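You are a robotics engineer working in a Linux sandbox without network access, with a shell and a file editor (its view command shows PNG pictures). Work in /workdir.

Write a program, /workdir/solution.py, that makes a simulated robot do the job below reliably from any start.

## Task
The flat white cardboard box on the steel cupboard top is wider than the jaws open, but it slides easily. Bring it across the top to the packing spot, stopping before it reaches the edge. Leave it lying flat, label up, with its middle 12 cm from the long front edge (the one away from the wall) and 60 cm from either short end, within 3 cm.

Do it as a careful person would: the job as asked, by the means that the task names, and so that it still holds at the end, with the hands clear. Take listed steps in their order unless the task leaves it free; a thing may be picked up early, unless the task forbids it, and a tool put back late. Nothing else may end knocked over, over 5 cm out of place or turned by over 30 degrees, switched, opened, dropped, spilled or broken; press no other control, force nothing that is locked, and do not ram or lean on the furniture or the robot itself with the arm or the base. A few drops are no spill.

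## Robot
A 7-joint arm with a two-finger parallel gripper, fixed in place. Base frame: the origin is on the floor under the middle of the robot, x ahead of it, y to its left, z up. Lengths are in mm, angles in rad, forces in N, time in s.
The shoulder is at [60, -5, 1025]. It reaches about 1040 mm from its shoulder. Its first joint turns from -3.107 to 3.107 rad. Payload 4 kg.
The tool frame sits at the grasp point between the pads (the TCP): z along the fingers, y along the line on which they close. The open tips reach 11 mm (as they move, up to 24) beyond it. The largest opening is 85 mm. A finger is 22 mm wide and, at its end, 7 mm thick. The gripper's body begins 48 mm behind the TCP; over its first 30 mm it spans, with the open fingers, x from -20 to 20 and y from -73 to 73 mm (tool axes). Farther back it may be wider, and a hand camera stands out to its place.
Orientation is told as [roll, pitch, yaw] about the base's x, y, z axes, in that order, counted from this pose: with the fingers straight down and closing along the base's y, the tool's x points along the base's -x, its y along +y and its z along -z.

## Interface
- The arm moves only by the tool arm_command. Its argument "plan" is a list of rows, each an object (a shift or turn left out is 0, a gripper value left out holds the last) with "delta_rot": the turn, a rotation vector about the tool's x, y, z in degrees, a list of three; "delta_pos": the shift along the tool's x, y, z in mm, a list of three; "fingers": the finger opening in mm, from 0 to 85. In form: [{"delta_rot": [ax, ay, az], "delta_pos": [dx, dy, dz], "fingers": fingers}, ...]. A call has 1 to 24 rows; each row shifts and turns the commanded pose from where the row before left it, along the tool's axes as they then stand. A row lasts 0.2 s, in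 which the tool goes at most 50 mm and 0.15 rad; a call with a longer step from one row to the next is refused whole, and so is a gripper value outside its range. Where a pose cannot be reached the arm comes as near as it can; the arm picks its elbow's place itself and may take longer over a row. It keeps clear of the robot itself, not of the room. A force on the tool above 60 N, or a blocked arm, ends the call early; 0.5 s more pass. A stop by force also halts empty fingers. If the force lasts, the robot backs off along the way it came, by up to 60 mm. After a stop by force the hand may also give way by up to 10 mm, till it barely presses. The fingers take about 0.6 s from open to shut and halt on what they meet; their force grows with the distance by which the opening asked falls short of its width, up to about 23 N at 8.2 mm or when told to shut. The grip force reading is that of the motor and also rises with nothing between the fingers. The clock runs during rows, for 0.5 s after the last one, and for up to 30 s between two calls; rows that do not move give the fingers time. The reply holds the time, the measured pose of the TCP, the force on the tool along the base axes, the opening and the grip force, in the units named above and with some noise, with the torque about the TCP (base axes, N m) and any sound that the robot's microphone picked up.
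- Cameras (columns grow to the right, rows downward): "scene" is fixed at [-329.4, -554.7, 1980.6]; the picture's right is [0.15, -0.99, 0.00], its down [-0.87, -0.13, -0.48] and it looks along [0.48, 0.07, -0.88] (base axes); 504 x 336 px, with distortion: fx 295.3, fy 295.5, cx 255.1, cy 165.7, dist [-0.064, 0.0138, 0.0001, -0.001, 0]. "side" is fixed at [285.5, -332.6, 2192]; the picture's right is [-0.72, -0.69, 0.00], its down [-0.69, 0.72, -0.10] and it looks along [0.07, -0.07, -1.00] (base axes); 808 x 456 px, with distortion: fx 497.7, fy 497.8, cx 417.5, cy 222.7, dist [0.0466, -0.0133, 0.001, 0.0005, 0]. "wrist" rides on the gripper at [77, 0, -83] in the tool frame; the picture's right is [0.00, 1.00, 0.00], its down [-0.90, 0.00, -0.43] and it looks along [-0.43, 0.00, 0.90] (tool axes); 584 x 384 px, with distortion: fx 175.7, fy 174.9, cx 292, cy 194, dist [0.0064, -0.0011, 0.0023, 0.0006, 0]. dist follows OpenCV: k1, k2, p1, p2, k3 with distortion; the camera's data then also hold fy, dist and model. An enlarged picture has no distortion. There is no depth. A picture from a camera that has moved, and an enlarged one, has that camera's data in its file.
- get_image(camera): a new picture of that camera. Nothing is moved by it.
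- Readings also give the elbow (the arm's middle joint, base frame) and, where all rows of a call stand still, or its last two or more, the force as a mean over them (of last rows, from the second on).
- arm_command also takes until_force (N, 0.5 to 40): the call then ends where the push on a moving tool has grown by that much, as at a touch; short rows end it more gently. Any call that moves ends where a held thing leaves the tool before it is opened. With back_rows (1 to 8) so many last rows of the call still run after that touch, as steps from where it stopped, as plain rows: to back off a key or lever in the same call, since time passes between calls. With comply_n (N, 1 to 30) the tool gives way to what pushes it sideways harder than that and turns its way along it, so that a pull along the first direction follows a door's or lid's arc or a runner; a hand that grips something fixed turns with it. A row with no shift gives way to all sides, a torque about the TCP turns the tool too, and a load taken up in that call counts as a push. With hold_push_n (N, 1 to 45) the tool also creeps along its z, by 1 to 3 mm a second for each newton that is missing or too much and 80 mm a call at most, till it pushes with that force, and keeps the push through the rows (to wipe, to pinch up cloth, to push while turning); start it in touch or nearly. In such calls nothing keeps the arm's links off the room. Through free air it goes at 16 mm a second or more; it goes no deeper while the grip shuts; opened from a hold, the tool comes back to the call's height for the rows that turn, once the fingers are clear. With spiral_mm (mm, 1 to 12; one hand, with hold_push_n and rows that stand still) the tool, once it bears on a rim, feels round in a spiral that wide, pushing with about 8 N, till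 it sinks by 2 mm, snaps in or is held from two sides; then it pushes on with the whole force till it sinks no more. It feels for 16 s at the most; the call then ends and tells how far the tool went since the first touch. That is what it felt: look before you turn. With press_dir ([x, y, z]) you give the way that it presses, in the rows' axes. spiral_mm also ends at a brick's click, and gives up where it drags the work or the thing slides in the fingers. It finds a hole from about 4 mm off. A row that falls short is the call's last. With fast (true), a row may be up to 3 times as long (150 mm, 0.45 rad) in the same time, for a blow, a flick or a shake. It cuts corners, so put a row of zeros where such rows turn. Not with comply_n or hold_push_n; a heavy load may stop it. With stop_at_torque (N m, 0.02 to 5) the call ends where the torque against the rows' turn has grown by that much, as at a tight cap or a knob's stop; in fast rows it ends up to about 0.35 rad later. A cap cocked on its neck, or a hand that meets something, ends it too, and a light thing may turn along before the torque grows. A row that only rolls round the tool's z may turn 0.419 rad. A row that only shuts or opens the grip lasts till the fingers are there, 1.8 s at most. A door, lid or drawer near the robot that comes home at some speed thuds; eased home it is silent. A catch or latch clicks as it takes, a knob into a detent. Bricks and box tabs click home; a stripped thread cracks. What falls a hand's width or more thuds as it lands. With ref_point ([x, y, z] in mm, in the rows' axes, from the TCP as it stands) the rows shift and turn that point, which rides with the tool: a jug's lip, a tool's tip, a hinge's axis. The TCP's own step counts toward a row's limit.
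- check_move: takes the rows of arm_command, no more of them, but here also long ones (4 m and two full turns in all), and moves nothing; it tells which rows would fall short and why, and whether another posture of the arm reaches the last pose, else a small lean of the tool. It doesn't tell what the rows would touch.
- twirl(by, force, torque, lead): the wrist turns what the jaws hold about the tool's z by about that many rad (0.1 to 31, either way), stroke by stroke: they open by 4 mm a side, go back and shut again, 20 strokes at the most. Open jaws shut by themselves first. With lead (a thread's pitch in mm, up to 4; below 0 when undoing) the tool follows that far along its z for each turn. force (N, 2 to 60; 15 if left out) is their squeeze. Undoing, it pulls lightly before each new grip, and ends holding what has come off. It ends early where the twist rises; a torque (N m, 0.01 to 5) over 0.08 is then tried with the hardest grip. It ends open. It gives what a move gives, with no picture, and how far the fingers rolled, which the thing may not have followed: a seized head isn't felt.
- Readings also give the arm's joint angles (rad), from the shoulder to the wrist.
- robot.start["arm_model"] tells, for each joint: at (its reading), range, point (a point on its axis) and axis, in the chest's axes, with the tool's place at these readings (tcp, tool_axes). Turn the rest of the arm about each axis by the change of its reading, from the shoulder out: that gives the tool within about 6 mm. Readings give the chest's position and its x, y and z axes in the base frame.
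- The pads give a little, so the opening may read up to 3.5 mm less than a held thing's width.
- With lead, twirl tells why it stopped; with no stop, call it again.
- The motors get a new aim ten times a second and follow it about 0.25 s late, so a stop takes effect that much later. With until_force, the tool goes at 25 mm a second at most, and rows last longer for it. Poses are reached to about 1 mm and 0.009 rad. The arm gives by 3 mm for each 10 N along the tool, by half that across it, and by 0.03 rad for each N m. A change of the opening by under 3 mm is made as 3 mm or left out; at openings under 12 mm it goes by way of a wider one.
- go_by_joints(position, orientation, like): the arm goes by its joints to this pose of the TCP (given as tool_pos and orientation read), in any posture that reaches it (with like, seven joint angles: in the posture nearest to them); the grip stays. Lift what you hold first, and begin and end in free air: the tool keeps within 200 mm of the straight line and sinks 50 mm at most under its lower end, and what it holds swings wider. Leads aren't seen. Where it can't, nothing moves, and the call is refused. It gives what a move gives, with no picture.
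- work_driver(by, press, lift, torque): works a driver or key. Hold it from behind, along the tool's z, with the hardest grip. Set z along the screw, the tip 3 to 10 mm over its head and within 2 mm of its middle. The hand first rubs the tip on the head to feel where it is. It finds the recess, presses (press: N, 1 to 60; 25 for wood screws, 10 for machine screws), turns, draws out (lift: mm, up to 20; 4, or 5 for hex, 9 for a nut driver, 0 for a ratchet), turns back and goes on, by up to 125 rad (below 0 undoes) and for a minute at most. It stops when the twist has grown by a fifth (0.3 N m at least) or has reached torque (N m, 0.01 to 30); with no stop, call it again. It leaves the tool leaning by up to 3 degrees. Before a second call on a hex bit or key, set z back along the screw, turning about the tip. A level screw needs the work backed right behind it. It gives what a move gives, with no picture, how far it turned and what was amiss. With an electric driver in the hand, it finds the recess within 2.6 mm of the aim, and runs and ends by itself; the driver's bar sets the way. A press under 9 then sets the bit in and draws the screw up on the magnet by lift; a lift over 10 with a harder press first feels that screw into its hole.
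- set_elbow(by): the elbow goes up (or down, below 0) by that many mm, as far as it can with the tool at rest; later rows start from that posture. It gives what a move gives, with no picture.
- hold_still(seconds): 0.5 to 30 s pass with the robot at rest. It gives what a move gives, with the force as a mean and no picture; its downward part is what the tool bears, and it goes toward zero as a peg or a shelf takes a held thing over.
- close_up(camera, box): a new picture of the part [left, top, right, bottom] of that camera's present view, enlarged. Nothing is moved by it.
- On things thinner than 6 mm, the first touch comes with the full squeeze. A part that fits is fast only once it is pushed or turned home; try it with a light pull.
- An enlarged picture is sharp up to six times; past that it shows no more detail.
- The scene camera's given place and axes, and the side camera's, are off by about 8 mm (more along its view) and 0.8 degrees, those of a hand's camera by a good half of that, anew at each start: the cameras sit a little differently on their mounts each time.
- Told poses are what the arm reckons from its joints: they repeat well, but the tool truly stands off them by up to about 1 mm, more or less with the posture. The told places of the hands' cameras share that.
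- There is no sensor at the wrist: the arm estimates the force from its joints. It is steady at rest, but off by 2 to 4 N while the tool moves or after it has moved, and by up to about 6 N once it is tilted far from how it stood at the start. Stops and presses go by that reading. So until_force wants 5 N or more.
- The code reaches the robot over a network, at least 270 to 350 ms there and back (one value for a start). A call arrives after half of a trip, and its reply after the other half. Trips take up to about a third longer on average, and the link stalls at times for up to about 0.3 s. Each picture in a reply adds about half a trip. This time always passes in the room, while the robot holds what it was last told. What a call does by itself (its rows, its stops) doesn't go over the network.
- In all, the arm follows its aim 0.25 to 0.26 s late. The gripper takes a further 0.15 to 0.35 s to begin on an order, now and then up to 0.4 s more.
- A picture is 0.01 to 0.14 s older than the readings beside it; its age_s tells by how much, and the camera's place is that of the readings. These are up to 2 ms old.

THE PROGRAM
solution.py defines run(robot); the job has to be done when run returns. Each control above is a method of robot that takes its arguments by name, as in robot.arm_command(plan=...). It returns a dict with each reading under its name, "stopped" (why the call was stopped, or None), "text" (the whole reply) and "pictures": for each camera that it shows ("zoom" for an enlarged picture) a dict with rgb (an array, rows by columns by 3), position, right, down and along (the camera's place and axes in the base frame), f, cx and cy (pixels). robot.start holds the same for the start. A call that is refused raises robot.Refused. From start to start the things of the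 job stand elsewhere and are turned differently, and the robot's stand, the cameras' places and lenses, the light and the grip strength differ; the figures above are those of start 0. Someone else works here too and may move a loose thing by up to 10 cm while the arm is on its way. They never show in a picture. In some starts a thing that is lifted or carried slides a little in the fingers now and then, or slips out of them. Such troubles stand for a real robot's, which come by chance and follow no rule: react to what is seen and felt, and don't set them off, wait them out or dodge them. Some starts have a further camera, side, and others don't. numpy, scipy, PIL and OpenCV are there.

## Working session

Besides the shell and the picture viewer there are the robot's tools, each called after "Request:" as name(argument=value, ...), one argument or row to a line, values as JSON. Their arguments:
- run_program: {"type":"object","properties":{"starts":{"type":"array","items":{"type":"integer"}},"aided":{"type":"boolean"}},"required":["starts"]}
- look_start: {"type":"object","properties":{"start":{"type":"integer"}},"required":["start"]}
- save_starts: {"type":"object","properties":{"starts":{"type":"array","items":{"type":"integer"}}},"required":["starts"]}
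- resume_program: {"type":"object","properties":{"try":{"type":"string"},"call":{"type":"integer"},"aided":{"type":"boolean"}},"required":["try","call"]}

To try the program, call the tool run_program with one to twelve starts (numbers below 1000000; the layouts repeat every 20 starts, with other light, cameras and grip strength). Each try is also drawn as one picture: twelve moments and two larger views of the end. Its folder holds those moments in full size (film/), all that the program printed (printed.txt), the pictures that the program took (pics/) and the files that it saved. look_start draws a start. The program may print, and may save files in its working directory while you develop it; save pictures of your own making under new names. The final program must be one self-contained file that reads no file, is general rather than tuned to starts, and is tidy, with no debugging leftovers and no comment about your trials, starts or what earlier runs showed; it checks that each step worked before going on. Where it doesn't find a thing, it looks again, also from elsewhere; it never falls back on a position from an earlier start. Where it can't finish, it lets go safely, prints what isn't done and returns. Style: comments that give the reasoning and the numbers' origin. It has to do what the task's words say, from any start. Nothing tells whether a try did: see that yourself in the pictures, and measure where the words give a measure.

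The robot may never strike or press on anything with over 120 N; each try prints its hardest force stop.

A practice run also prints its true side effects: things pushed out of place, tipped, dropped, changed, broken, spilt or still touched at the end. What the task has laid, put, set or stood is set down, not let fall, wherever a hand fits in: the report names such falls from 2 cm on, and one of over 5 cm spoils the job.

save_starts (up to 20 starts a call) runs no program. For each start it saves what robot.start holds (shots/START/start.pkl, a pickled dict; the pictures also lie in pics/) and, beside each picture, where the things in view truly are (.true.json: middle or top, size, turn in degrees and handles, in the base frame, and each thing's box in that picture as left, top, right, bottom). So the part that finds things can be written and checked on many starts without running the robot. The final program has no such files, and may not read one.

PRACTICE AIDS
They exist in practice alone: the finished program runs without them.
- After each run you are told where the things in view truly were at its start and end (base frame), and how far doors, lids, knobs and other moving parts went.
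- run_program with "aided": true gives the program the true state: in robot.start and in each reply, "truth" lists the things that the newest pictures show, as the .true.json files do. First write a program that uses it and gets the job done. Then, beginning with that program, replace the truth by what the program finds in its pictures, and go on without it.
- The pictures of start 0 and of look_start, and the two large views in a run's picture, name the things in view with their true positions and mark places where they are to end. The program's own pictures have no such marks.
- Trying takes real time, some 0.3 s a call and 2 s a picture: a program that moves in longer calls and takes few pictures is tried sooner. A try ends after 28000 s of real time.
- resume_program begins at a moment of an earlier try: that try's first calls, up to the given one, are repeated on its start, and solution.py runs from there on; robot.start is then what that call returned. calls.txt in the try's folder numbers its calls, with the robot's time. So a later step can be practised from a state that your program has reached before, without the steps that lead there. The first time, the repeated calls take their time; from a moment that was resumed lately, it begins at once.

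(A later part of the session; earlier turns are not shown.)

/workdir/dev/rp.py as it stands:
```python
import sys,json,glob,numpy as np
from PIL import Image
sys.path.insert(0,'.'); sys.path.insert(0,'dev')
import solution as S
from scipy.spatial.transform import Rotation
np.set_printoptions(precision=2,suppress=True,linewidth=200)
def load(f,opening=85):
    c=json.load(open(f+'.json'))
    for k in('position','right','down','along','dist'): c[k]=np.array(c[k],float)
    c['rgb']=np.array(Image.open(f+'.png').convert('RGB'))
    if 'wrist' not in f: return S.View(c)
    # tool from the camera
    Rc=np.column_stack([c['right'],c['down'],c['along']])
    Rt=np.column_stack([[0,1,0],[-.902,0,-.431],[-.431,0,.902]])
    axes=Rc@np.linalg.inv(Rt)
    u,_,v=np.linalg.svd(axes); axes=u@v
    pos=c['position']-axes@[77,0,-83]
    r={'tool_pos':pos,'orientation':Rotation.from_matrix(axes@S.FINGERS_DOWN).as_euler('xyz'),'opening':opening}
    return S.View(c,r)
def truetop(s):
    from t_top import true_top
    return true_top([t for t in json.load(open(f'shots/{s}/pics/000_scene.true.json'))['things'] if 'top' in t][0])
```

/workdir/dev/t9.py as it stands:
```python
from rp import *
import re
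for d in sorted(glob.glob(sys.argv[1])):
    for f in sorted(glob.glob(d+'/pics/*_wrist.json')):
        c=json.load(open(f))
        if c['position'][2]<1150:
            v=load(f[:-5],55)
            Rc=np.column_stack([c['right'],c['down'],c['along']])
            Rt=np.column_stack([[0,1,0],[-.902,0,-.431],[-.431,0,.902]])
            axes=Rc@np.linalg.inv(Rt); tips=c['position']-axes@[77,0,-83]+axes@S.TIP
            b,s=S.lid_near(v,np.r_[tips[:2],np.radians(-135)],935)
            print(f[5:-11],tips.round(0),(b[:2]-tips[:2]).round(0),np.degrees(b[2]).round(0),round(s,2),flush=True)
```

Request:
run_program(
  starts=[15212,16313,17414,18515,19616,20717,21818,22919,54310,77770,91231,123452],
)

```text
start 15212: the program ran to its end; ended at 62 s after 23 calls; force stops 0; side effects: none; picture: runs/011_start15212/film.png
truly, at the start (base frame, mm): sample box middle [481.0, -609.0, 917.0], turned -135.0 degrees; supply cupboard top top [444.0, -656.0, 900.0], turned -135.0 degrees
truly, at the end (base frame, mm): sample box middle [326.0, -534.0, 917.0], turned -135.0 degrees; supply cupboard top top [444.0, -656.0, 900.0], turned -135.0 degrees; sample scale tare button middle [575.0, -214.0, 919.0], slid to -0.0 (shut 0.0, open 2.0)
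truly, parts that move: sample scale tare button slides from 0 (shut) to 2 (open) mm: -0 at the start, -0 to -0 on the way, -0 at the end
The box lies 285 mm from the front edge, -59 mm from midway between the ends: 175 mm from the spot.
The box lies 122 mm from the front edge, -4 mm from midway between the ends: 4 mm from the spot.
Done: the box lies at the packing spot and the hand is clear.

start 16313: the program ran to its end; ended at 66 s after 23 calls; force stops 0; side effects: none; picture: runs/011_start16313/film.png
truly, at the start (base frame, mm): sample box middle [463.0, -439.0, 917.0], turned -135.0 degrees; supply cupboard top top [444.0, -656.0, 900.0], turned -135.0 degrees; sample scale tare button middle [575.0, -214.0, 919.0], slid to -0.0 (shut 0.0, open 2.0)
truly, at the end (base frame, mm): sample box middle [327.0, -528.0, 917.0], turned -138.0 degrees; supply cupboard top top [444.0, -656.0, 900.0], turned -135.0 degrees; sample scale tare button middle [575.0, -214.0, 919.0], slid to -0.0 (shut 0.0, open 2.0)
truly, parts that move: sample scale tare button slides from 0 (shut) to 2 (open) mm: -0 at the start, -0 to -0 on the way, -0 at the end
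The box lies 154 mm from the front edge, -168 mm from midway between the ends: 171 mm from the spot.
The box lies 121 mm from the front edge, -8 mm from midway between the ends: 8 mm from the spot.
Done: the box lies at the packing spot and the hand is clear.

start 17414: the program ran to its end; ended at 63 s after 23 calls; force stops 0; side effects: none; picture: runs/011_start17414/film.png
truly, at the start (base frame, mm): sample box middle [401.0, -402.0, 917.0], turned -135.0 degrees; supply cupboard top top [444.0, -656.0, 900.0], turned -135.0 degrees
truly, at the end (base frame, mm): sample box middle [326.0, -525.0, 917.0], turned -137.0 degrees; supply cupboard top top [444.0, -656.0, 900.0], turned -135.0 degrees; sample scale tare button middle [575.0, -214.0, 919.0], slid to -0.0 (shut 0.0, open 2.0)
truly, parts that move: sample scale tare button slides from 0 (shut) to 2 (open) mm: -0 at the start, -0 to -0 on the way, -0 at the end; left supply cupboard sliding door slides from 0 (shut) to 440 (open) mm: 0 at the start, 0 to 0 on the way, 0 at the end
The box lies 84 mm from the front edge, -143 mm from midway between the ends: 148 mm from the spot.
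The box lies 114 mm from the front edge, -10 mm from midway between the ends: 11 mm from the spot.
Done: the box lies at the packing spot and the hand is clear.

start 18515: the program ran to its end; ended at 62 s after 21 calls; force stops 0; side effects: none; picture: runs/011_start18515/film.png
truly, at the start (base frame, mm): sample box middle [364.0, -588.0, 917.0], turned -135.0 degrees; supply cupboard top top [444.0, -656.0, 900.0], turned -135.0 degrees; sample scale tare button middle [575.0, -214.0, 919.0], slid to -0.0 (shut 0.0, open 2.0); sample scale middle [675.0, -236.0, 909.0], turned -135.0 degrees
truly, at the end (base frame, mm): sample box middle [323.0, -535.0, 917.0], turned -135.0 degrees; supply cupboard top top [444.0, -656.0, 900.0], turned -135.0 degrees; sample scale tare button middle [575.0, -214.0, 919.0], slid to -0.0 (shut 0.0, open 2.0)
truly, parts that move: sample scale tare button slides from 0 (shut) to 2 (open) mm: -0 at the start, -0 to -0 on the way, -0 at the end
The box lies 190 mm from the front edge, +9 mm from midway between the ends: 70 mm from the spot.
The box lies 121 mm from the front edge, +1 mm from midway between the ends: 2 mm from the spot.
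Done: the box lies at the packing spot and the hand is clear.

start 19616: the program ran to its end; ended at 101 s after 35 calls; force stops 0; side effects: none; picture: runs/011_start19616/film.png
truly, at the start (base frame, mm): sample box middle [421.0, -467.0, 917.0], turned -135.0 degrees; supply cupboard top top [409.0, -691.0, 900.0], turned -135.0 degrees; sample scale tare button middle [540.0, -249.0, 919.0], slid to -0.0 (shut 0.0, open 2.0)
truly, at the end (base frame, mm): sample box middle [287.0, -565.0, 917.0], turned -136.0 degrees; supply cupboard top top [409.0, -691.0, 900.0], turned -135.0 degrees; sample scale tare button middle [540.0, -249.0, 919.0], slid to -0.0 (shut 0.0, open 2.0)
truly, parts that move: sample scale tare button slides from 0 (shut) to 2 (open) mm: -0 at the start, -0 to -0 on the way, -0 at the end
The box lies 144 mm from the front edge, -172 mm from midway between the ends: 174 mm from the spot.
The box is not under the hand as expected; looking again.
The box lies 57 mm from the front edge, -166 mm from midway between the ends: 178 mm from the spot.
The box lies 120 mm from the front edge, -4 mm from midway between the ends: 4 mm from the spot.
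Done: the box lies at the packing spot and the hand is clear.

start 20717: the program ran to its end; ended at 62 s after 21 calls; force stops 0; side effects: none; picture: runs/011_start20717/film.png
truly, at the start (base frame, mm): sample box middle [420.0, -499.0, 917.0], turned -135.0 degrees; supply cupboard top top [444.0, -656.0, 900.0], turned -135.0 degrees
truly, at the end (base frame, mm): sample box middle [320.0, -532.0, 917.0], turned -137.0 degrees; supply cupboard top top [444.0, -656.0, 900.0], turned -135.0 degrees; sample scale tare button middle [575.0, -214.0, 919.0], slid to -0.0 (shut 0.0, open 2.0)
truly, parts that move: sample scale tare button slides from 0 (shut) to 2 (open) mm: -0 at the start, -0 to -0 on the way, -0 at the end
The box lies 169 mm from the front edge, -96 mm from midway between the ends: 108 mm from the spot.
The box lies 117 mm from the front edge, +1 mm from midway between the ends: 3 mm from the spot.
Done: the box lies at the packing spot and the hand is clear.

start 21818: the program ran to its end; ended at 92 s after 31 calls; force stops 0; side effects: none; picture: runs/011_start21818/film.png
truly, at the start (base frame, mm): sample box middle [417.0, -490.0, 917.0], turned -135.0 degrees; supply cupboard top top [480.0, -691.0, 900.0], turned -135.0 degrees; sample scale tare button middle [610.0, -249.0, 919.0], slid to -0.0 (shut 0.0, open 2.0); sample scale middle [710.0, -271.0, 909.0], turned -135.0 degrees
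truly, at the end (base frame, mm): sample box middle [362.0, -574.0, 917.0], turned -136.0 degrees; supply cupboard top top [480.0, -691.0, 900.0], turned -135.0 degrees; sample scale tare button middle [610.0, -249.0, 919.0], slid to -0.0 (shut 0.0, open 2.0)
truly, parts that move: sample scale tare button slides from 0 (shut) to 2 (open) mm: -0 at the start, -0 to -0 on the way, -0 at the end
The box lies 100 mm from the front edge, -90 mm from midway between the ends: 92 mm from the spot.
The box is not under the hand as expected; looking again.
The box lies 146 mm from the front edge, -36 mm from midway between the ends: 44 mm from the spot.
The box lies 123 mm from the front edge, -1 mm from midway between the ends: 3 mm from the spot.
Done: the box lies at the packing spot and the hand is clear.

start 22919: the program ran to its end; ended at 66 s after 23 calls; force stops 0; side effects: none; picture: runs/011_start22919/film.png
truly, at the start (base frame, mm): sample box middle [392.0, -635.0, 917.0], turned -135.0 degrees; supply cupboard top top [409.0, -691.0, 900.0], turned -135.0 degrees; sample scale tare button middle [540.0, -249.0, 919.0], slid to -0.0 (shut 0.0, open 2.0); sample scale middle [639.0, -271.0, 909.0], turned -135.0 degrees
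truly, at the end (base frame, mm): sample box middle [286.0, -570.0, 917.0], turned -135.0 degrees; supply cupboard top top [409.0, -691.0, 900.0], turned -135.0 degrees; sample scale tare button middle [540.0, -249.0, 919.0], slid to -0.0 (shut 0.0, open 2.0)
truly, parts that move: sample scale tare button slides from 0 (shut) to 2 (open) mm: -0 at the start, -0 to -0 on the way, -0 at the end
The box lies 244 mm from the front edge, -27 mm from midway between the ends: 127 mm from the spot.
The box lies 120 mm from the front edge, +2 mm from midway between the ends: 2 mm from the spot.
Done: the box lies at the packing spot and the hand is clear.

start 54310: the program ran to its end; ended at 78 s after 27 calls; force stops 0; side effects: none; picture: runs/011_start54310/film.png
truly, at the start (base frame, mm): sample box middle [744.0, -500.0, 917.0], turned -135.0 degrees; supply cupboard top top [444.0, -585.0, 900.0], turned -135.0 degrees; sample scale tare button middle [575.0, -143.0, 919.0], slid to -0.0 (shut 0.0, open 2.0)
truly, at the end (base frame, mm): sample box middle [321.0, -461.0, 917.0], turned -135.0 degrees; supply cupboard top top [444.0, -585.0, 900.0], turned -135.0 degrees; sample scale tare button middle [575.0, -143.0, 919.0], slid to -0.0 (shut 0.0, open 2.0)
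truly, parts that move: sample scale tare button slides from 0 (shut) to 2 (open) mm: -0 at the start, -0 to -0 on the way, -0 at the end
The box lies 450 mm from the front edge, -274 mm from midway between the ends: 429 mm from the spot.
The box lies 119 mm from the front edge, -1 mm from midway between the ends: 2 mm from the spot.
Done: the box lies at the packing spot and the hand is clear.

start 77770: the program ran to its end; ended at 80 s after 27 calls; force stops 0; side effects: none; picture: runs/011_start77770/film.png
truly, at the start (base frame, mm): sample box middle [744.0, -500.0, 917.0], turned -135.0 degrees; supply cupboard top top [444.0, -585.0, 900.0], turned -135.0 degrees; sample scale tare button middle [575.0, -143.0, 919.0], slid to -0.0 (shut 0.0, open 2.0)
truly, at the end (base frame, mm): sample box middle [326.0, -454.0, 917.0], turned -135.0 degrees; supply cupboard top top [444.0, -585.0, 900.0], turned -135.0 degrees; sample scale tare button middle [575.0, -143.0, 919.0], slid to -0.0 (shut 0.0, open 2.0)
truly, parts that move: sample scale tare button slides from 0 (shut) to 2 (open) mm: -0 at the start, -0 to -0 on the way, -0 at the end
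The box lies 447 mm from the front edge, -270 mm from midway between the ends: 424 mm from the spot.
The box lies 118 mm from the front edge, -8 mm from midway between the ends: 8 mm from the spot.
Done: the box lies at the packing spot and the hand is clear.

start 91231: the program ran to its end; ended at 75 s after 25 calls; force stops 0; side effects: none; picture: runs/011_start91231/film.png
truly, at the start (base frame, mm): sample box middle [590.0, -383.0, 917.0], turned -135.0 degrees; supply cupboard top top [444.0, -585.0, 900.0], turned -135.0 degrees; sample scale tare button middle [575.0, -144.0, 919.0], slid to -0.0 (shut 0.0, open 2.0); sample scale middle [675.0, -165.0, 909.0], turned -135.0 degrees
truly, at the end (base frame, mm): sample box middle [327.0, -465.0, 917.0], turned -137.0 degrees; supply cupboard top top [444.0, -585.0, 900.0], turned -135.0 degrees; sample scale tare button middle [575.0, -144.0, 919.0], slid to -0.0 (shut 0.0, open 2.0)
truly, parts that move: sample scale tare button slides from 0 (shut) to 2 (open) mm: -0 at the start, -0 to -0 on the way, -0 at the end
The box lies 251 mm from the front edge, -249 mm from midway between the ends: 281 mm from the spot.
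The box lies 122 mm from the front edge, -6 mm from midway between the ends: 6 mm from the spot.
Done: the box lies at the packing spot and the hand is clear.

start 123452: the program ran to its end; ended at 65 s after 23 calls; force stops 0; side effects: none; picture: runs/011_start123452/film.png
truly, at the start (base frame, mm): sample box middle [481.0, -609.0, 917.0], turned -135.0 degrees; supply cupboard top top [444.0, -656.0, 900.0], turned -135.0 degrees
truly, at the end (base frame, mm): sample box middle [318.0, -534.0, 917.0], turned -135.0 degrees; supply cupboard top top [444.0, -656.0, 900.0], turned -135.0 degrees; sample scale tare button middle [575.0, -214.0, 919.0], slid to -0.0 (shut 0.0, open 2.0)
truly, parts that move: sample scale tare button slides from 0 (shut) to 2 (open) mm: -0 at the start, -0 to -0 on the way, -0 at the end
The box lies 290 mm from the front edge, -60 mm from midway between the ends: 181 mm from the spot.
The box lies 119 mm from the front edge, +3 mm from midway between the ends: 3 mm from the spot.
Done: the box lies at the packing spot and the hand is clear.
```

```bash
cd /workdir && cmp solution.py dev/solution_v3.py && python3 - <<'E'
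import numpy as np,glob,cv2
R={2000:(328,-531,444,-656),3101:(260,-539,374,-656),4202:(290,-495,409,-621),5303:(390,-529,515,-656),6404:(365,-490,480,-621),7505:(365,-495,479,-621),8606:(327,-532,444,-656),9707:(357,-499,480,-621),10808:(249,-533,374,-656),11909:(327,-458,444,-585),13010:(330,-462,444,-585),14111:(326,-466,444,-585),15212:(326,-534,444,-656),16313:(327,-528,444,-656),17414:(326,-525,444,-656),18515:(323,-535,444,-656),19616:(287,-565,409,-691),20717:(320,-532,444,-656),21818:(362,-574,480,-691),22919:(286,-570,409,-691),54310:(321,-461,444,-585),77770:(326,-454,444,-585),91231:(327,-465,444,-585),123452:(318,-534,444,-656)}
e={k:round(float(np.hypot(v[0]-v[2]+126,v[1]-v[3]-126)),1) for k,v in R.items()}
print(e,max(e.values()),len({k%20 for k in R}))
ims=[]
for k in R:
    f=sorted(glob.glob(f'runs/01[01]_start{k}/pics/*_wrist.png'))[-1]
    im=cv2.imread(f)[:240,140:584].copy(); cv2.putText(im,str(k),(4,16),0,.55,(0,0,255),2); ims.append(im)
cv2.imwrite('dev/end.png',np.vstack([np.hstack(ims[i:i+4]) for i in range(0,24,4)]))
E
for s in 010_start2000 010_start7505 011_start19616 011_start21818; do OMP_NUM_THREADS=1 python3 dev/t9.py runs/$s | head -3; done
```

```text
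{2000: 10.0, 3101: 15.0, 4202: 7.0, 5303: 1.4, 6404: 12.1, 7505: 12.0, 8606: 9.2, 9707: 5.0, 10808: 3.2, 11909: 9.1, 13010: 12.4, 14111: 10.6, 15212: 8.9, 16313: 9.2, 17414: 9.4, 18515: 7.1, 19616: 4.0, 20717: 2.8, 21818: 12.0, 22919: 5.8, 54310: 3.6, 77770: 9.4, 91231: 10.8, 123452: 4.0} 15.0 20
010_start2000/pics/011 [ 401. -426.  965.] [-4. -4.] -136.0 0.62
010_start2000/pics/015 [ 397. -430.  935.] [78. 17.] -133.0 0.73
010_start2000/pics/029 [ 478. -412.  965.] [-2. -1.] -133.0 0.59
010_start7505/pics/013 [ 479. -319.  965.] [-40. -55.] -133.0 0.61
010_start7505/pics/027 [ 430. -379.  965.] [ 5. -3.] -134.0 0.56
010_start7505/pics/031 [ 436. -381.  935.] [-1.  1.] -132.0 0.53
011_start19616/pics/011 [ 428. -461.  964.] [-66.  39.] -131.0 0.43
011_start19616/pics/025 [ 361. -405.  965.] [-4.  0.] -135.0 0.63
011_start19616/pics/029 [ 359. -406.  935.] [-1.  1.] -135.0 0.61
011_start21818/pics/012 [ 412. -488.  964.] [ -4. -71.] -136.0 0.6
011_start21818/pics/026 [ 408. -558.  965.] [-2. -3.] -135.0 0.5
011_start21818/pics/030 [ 407. -562.  935.] [-4. -3.] -136.0 0.47Traceback (most recent call last):
  File "/workdir/dev/t9.py", line 12, in <module>
    print(f[5:-11],tips.round(0),(b[:2]-tips[:2]).round(0),np.degrees(b[2]).round(0),round(s,2),flush=True)
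    ~~~~~^^^^^^^^^^^^^^^^^^^^^^^^^^^^^^^^^^^^^^^^^^^^^^^^^^^^^^^^^^^^^^^^^^^^^^^^^^^^^^^^^^^^^^^^^^^^^^^^^^
BrokenPipeError: [Errno 32] Broken pipe
Exception ignored on flushing sys.stdout:
BrokenPipeError: [Errno 32] Broken pipe
Traceback (most recent call last):
  File "/workdir/dev/t9.py", line 12, in <module>
    print(f[5:-11],tips.round(0),(b[:2]-tips[:2]).round(0),np.degrees(b[2]).round(0),round(s,2),flush=True)
    ~~~~~^^^^^^^^^^^^^^^^^^^^^^^^^^^^^^^^^^^^^^^^^^^^^^^^^^^^^^^^^^^^^^^^^^^^^^^^^^^^^^^^^^^^^^^^^^^^^^^^^^
BrokenPipeError: [Errno 32] Broken pipe
Exception ignored on flushing sys.stdout:
BrokenPipeError: [Errno 32] Broken pipe
Traceback (most recent call last):
  File "/workdir/dev/t9.py", line 12, in <module>
    print(f[5:-11],tips.round(0),(b[:2]-tips[:2]).round(0),np.degrees(b[2]).round(0),round(s,2),flush=True)
    ~~~~~^^^^^^^^^^^^^^^^^^^^^^^^^^^^^^^^^^^^^^^^^^^^^^^^^^^^^^^^^^^^^^^^^^^^^^^^^^^^^^^^^^^^^^^^^^^^^^^^^^
BrokenPipeError: [Errno 32] Broken pipe
Exception ignored on flushing sys.stdout:
BrokenPipeError: [Errno 32] Broken pipe
Traceback (most recent call last):
  File "/workdir/dev/t9.py", line 12, in <module>
    print(f[5:-11],tips.round(0),(b[:2]-tips[:2]).round(0),np.degrees(b[2]).round(0),round(s,2),flush=True)
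    ~~~~~^^^^^^^^^^^^^^^^^^^^^^^^^^^^^^^^^^^^^^^^^^^^^^^^^^^^^^^^^^^^^^^^^^^^^^^^^^^^^^^^^^^^^^^^^^^^^^^^^^
BrokenPipeError: [Errno 32] Broken pipe
Exception ignored on flushing sys.stdout:
BrokenPipeError: [Errno 32] Broken pipe
```

View /workdir/dev/end.png

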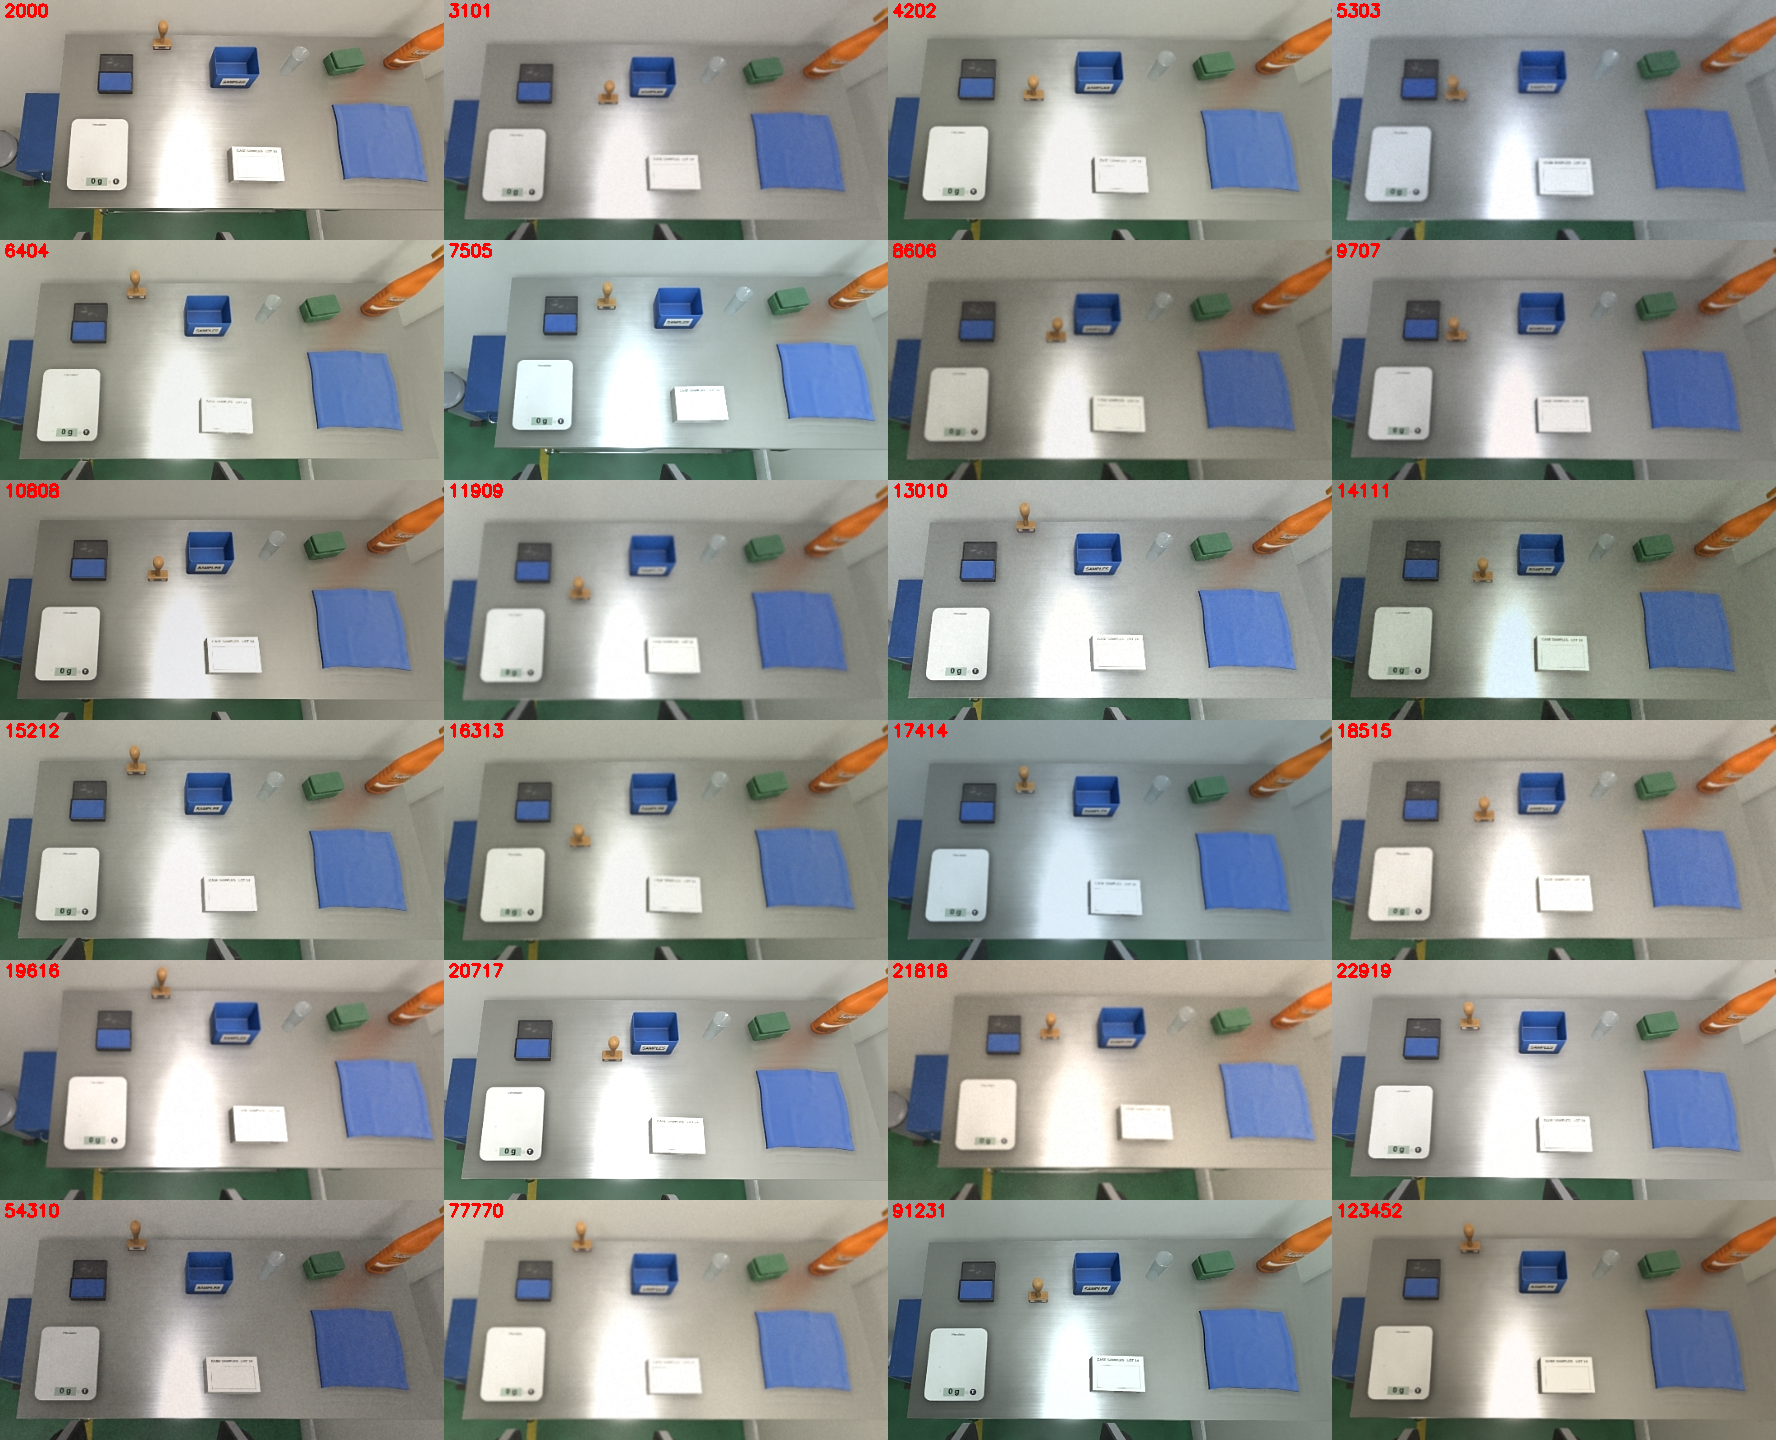

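```bash
cd /workdir && OMP_NUM_THREADS=1 python3 dev/t9.py 'runs/01[01]_*' > dev/o1.txt; grep start2000/ dev/o1.txt; python3 - <<'E'
import re,numpy as np
first=None;worst={};low=1
for l in open('/workdir/dev/o1.txt'):
    n=l.split('/')[0]; a,b=[np.array(x.split(),float) for x in re.findall(r'\[(.*?)\]',l)]
    if a[2]>950: first=None; continue
    low=min(low,float(l.split()[-1]))
    if first is None: first=b
    worst[n]=max(worst.get(n,0),round(float(np.linalg.norm(b-first))))
print(sorted(worst.items(),key=lambda k:-k[1])[:6],'lowest close score',low)
E
```

```text
010_start2000/pics/011 [ 401. -426.  965.] [-4. -4.] -136.0 0.62
010_start2000/pics/015 [ 397. -430.  935.] [78. 17.] -133.0 0.73
010_start2000/pics/029 [ 478. -412.  965.] [-2. -1.] -133.0 0.59
010_start2000/pics/033 [ 473. -415.  935.] [1. 2.] -133.0 0.6
010_start2000/pics/037 [ 396. -475.  934.] [7. 6.] -134.0 0.59
010_start2000/pics/039 [ 322. -530.  934.] [9. 7.] -135.0 0.59
010_start2000/pics/055 [ 334. -519.  964.] [-2. -1.] -137.0 0.62
010_start2000/pics/058 [ 333. -520.  935.] [-3. -2.] -137.0 0.57
010_start2000/pics/062 [ 325. -529.  934.] [-1.  2.] -135.0 0.6
[('011_start16313', 12), ('010_start5303', 11), ('010_start2000', 9), ('010_start8606', 9), ('011_start91231', 8), ('010_start11909', 7)] lowest close score 0.46
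```

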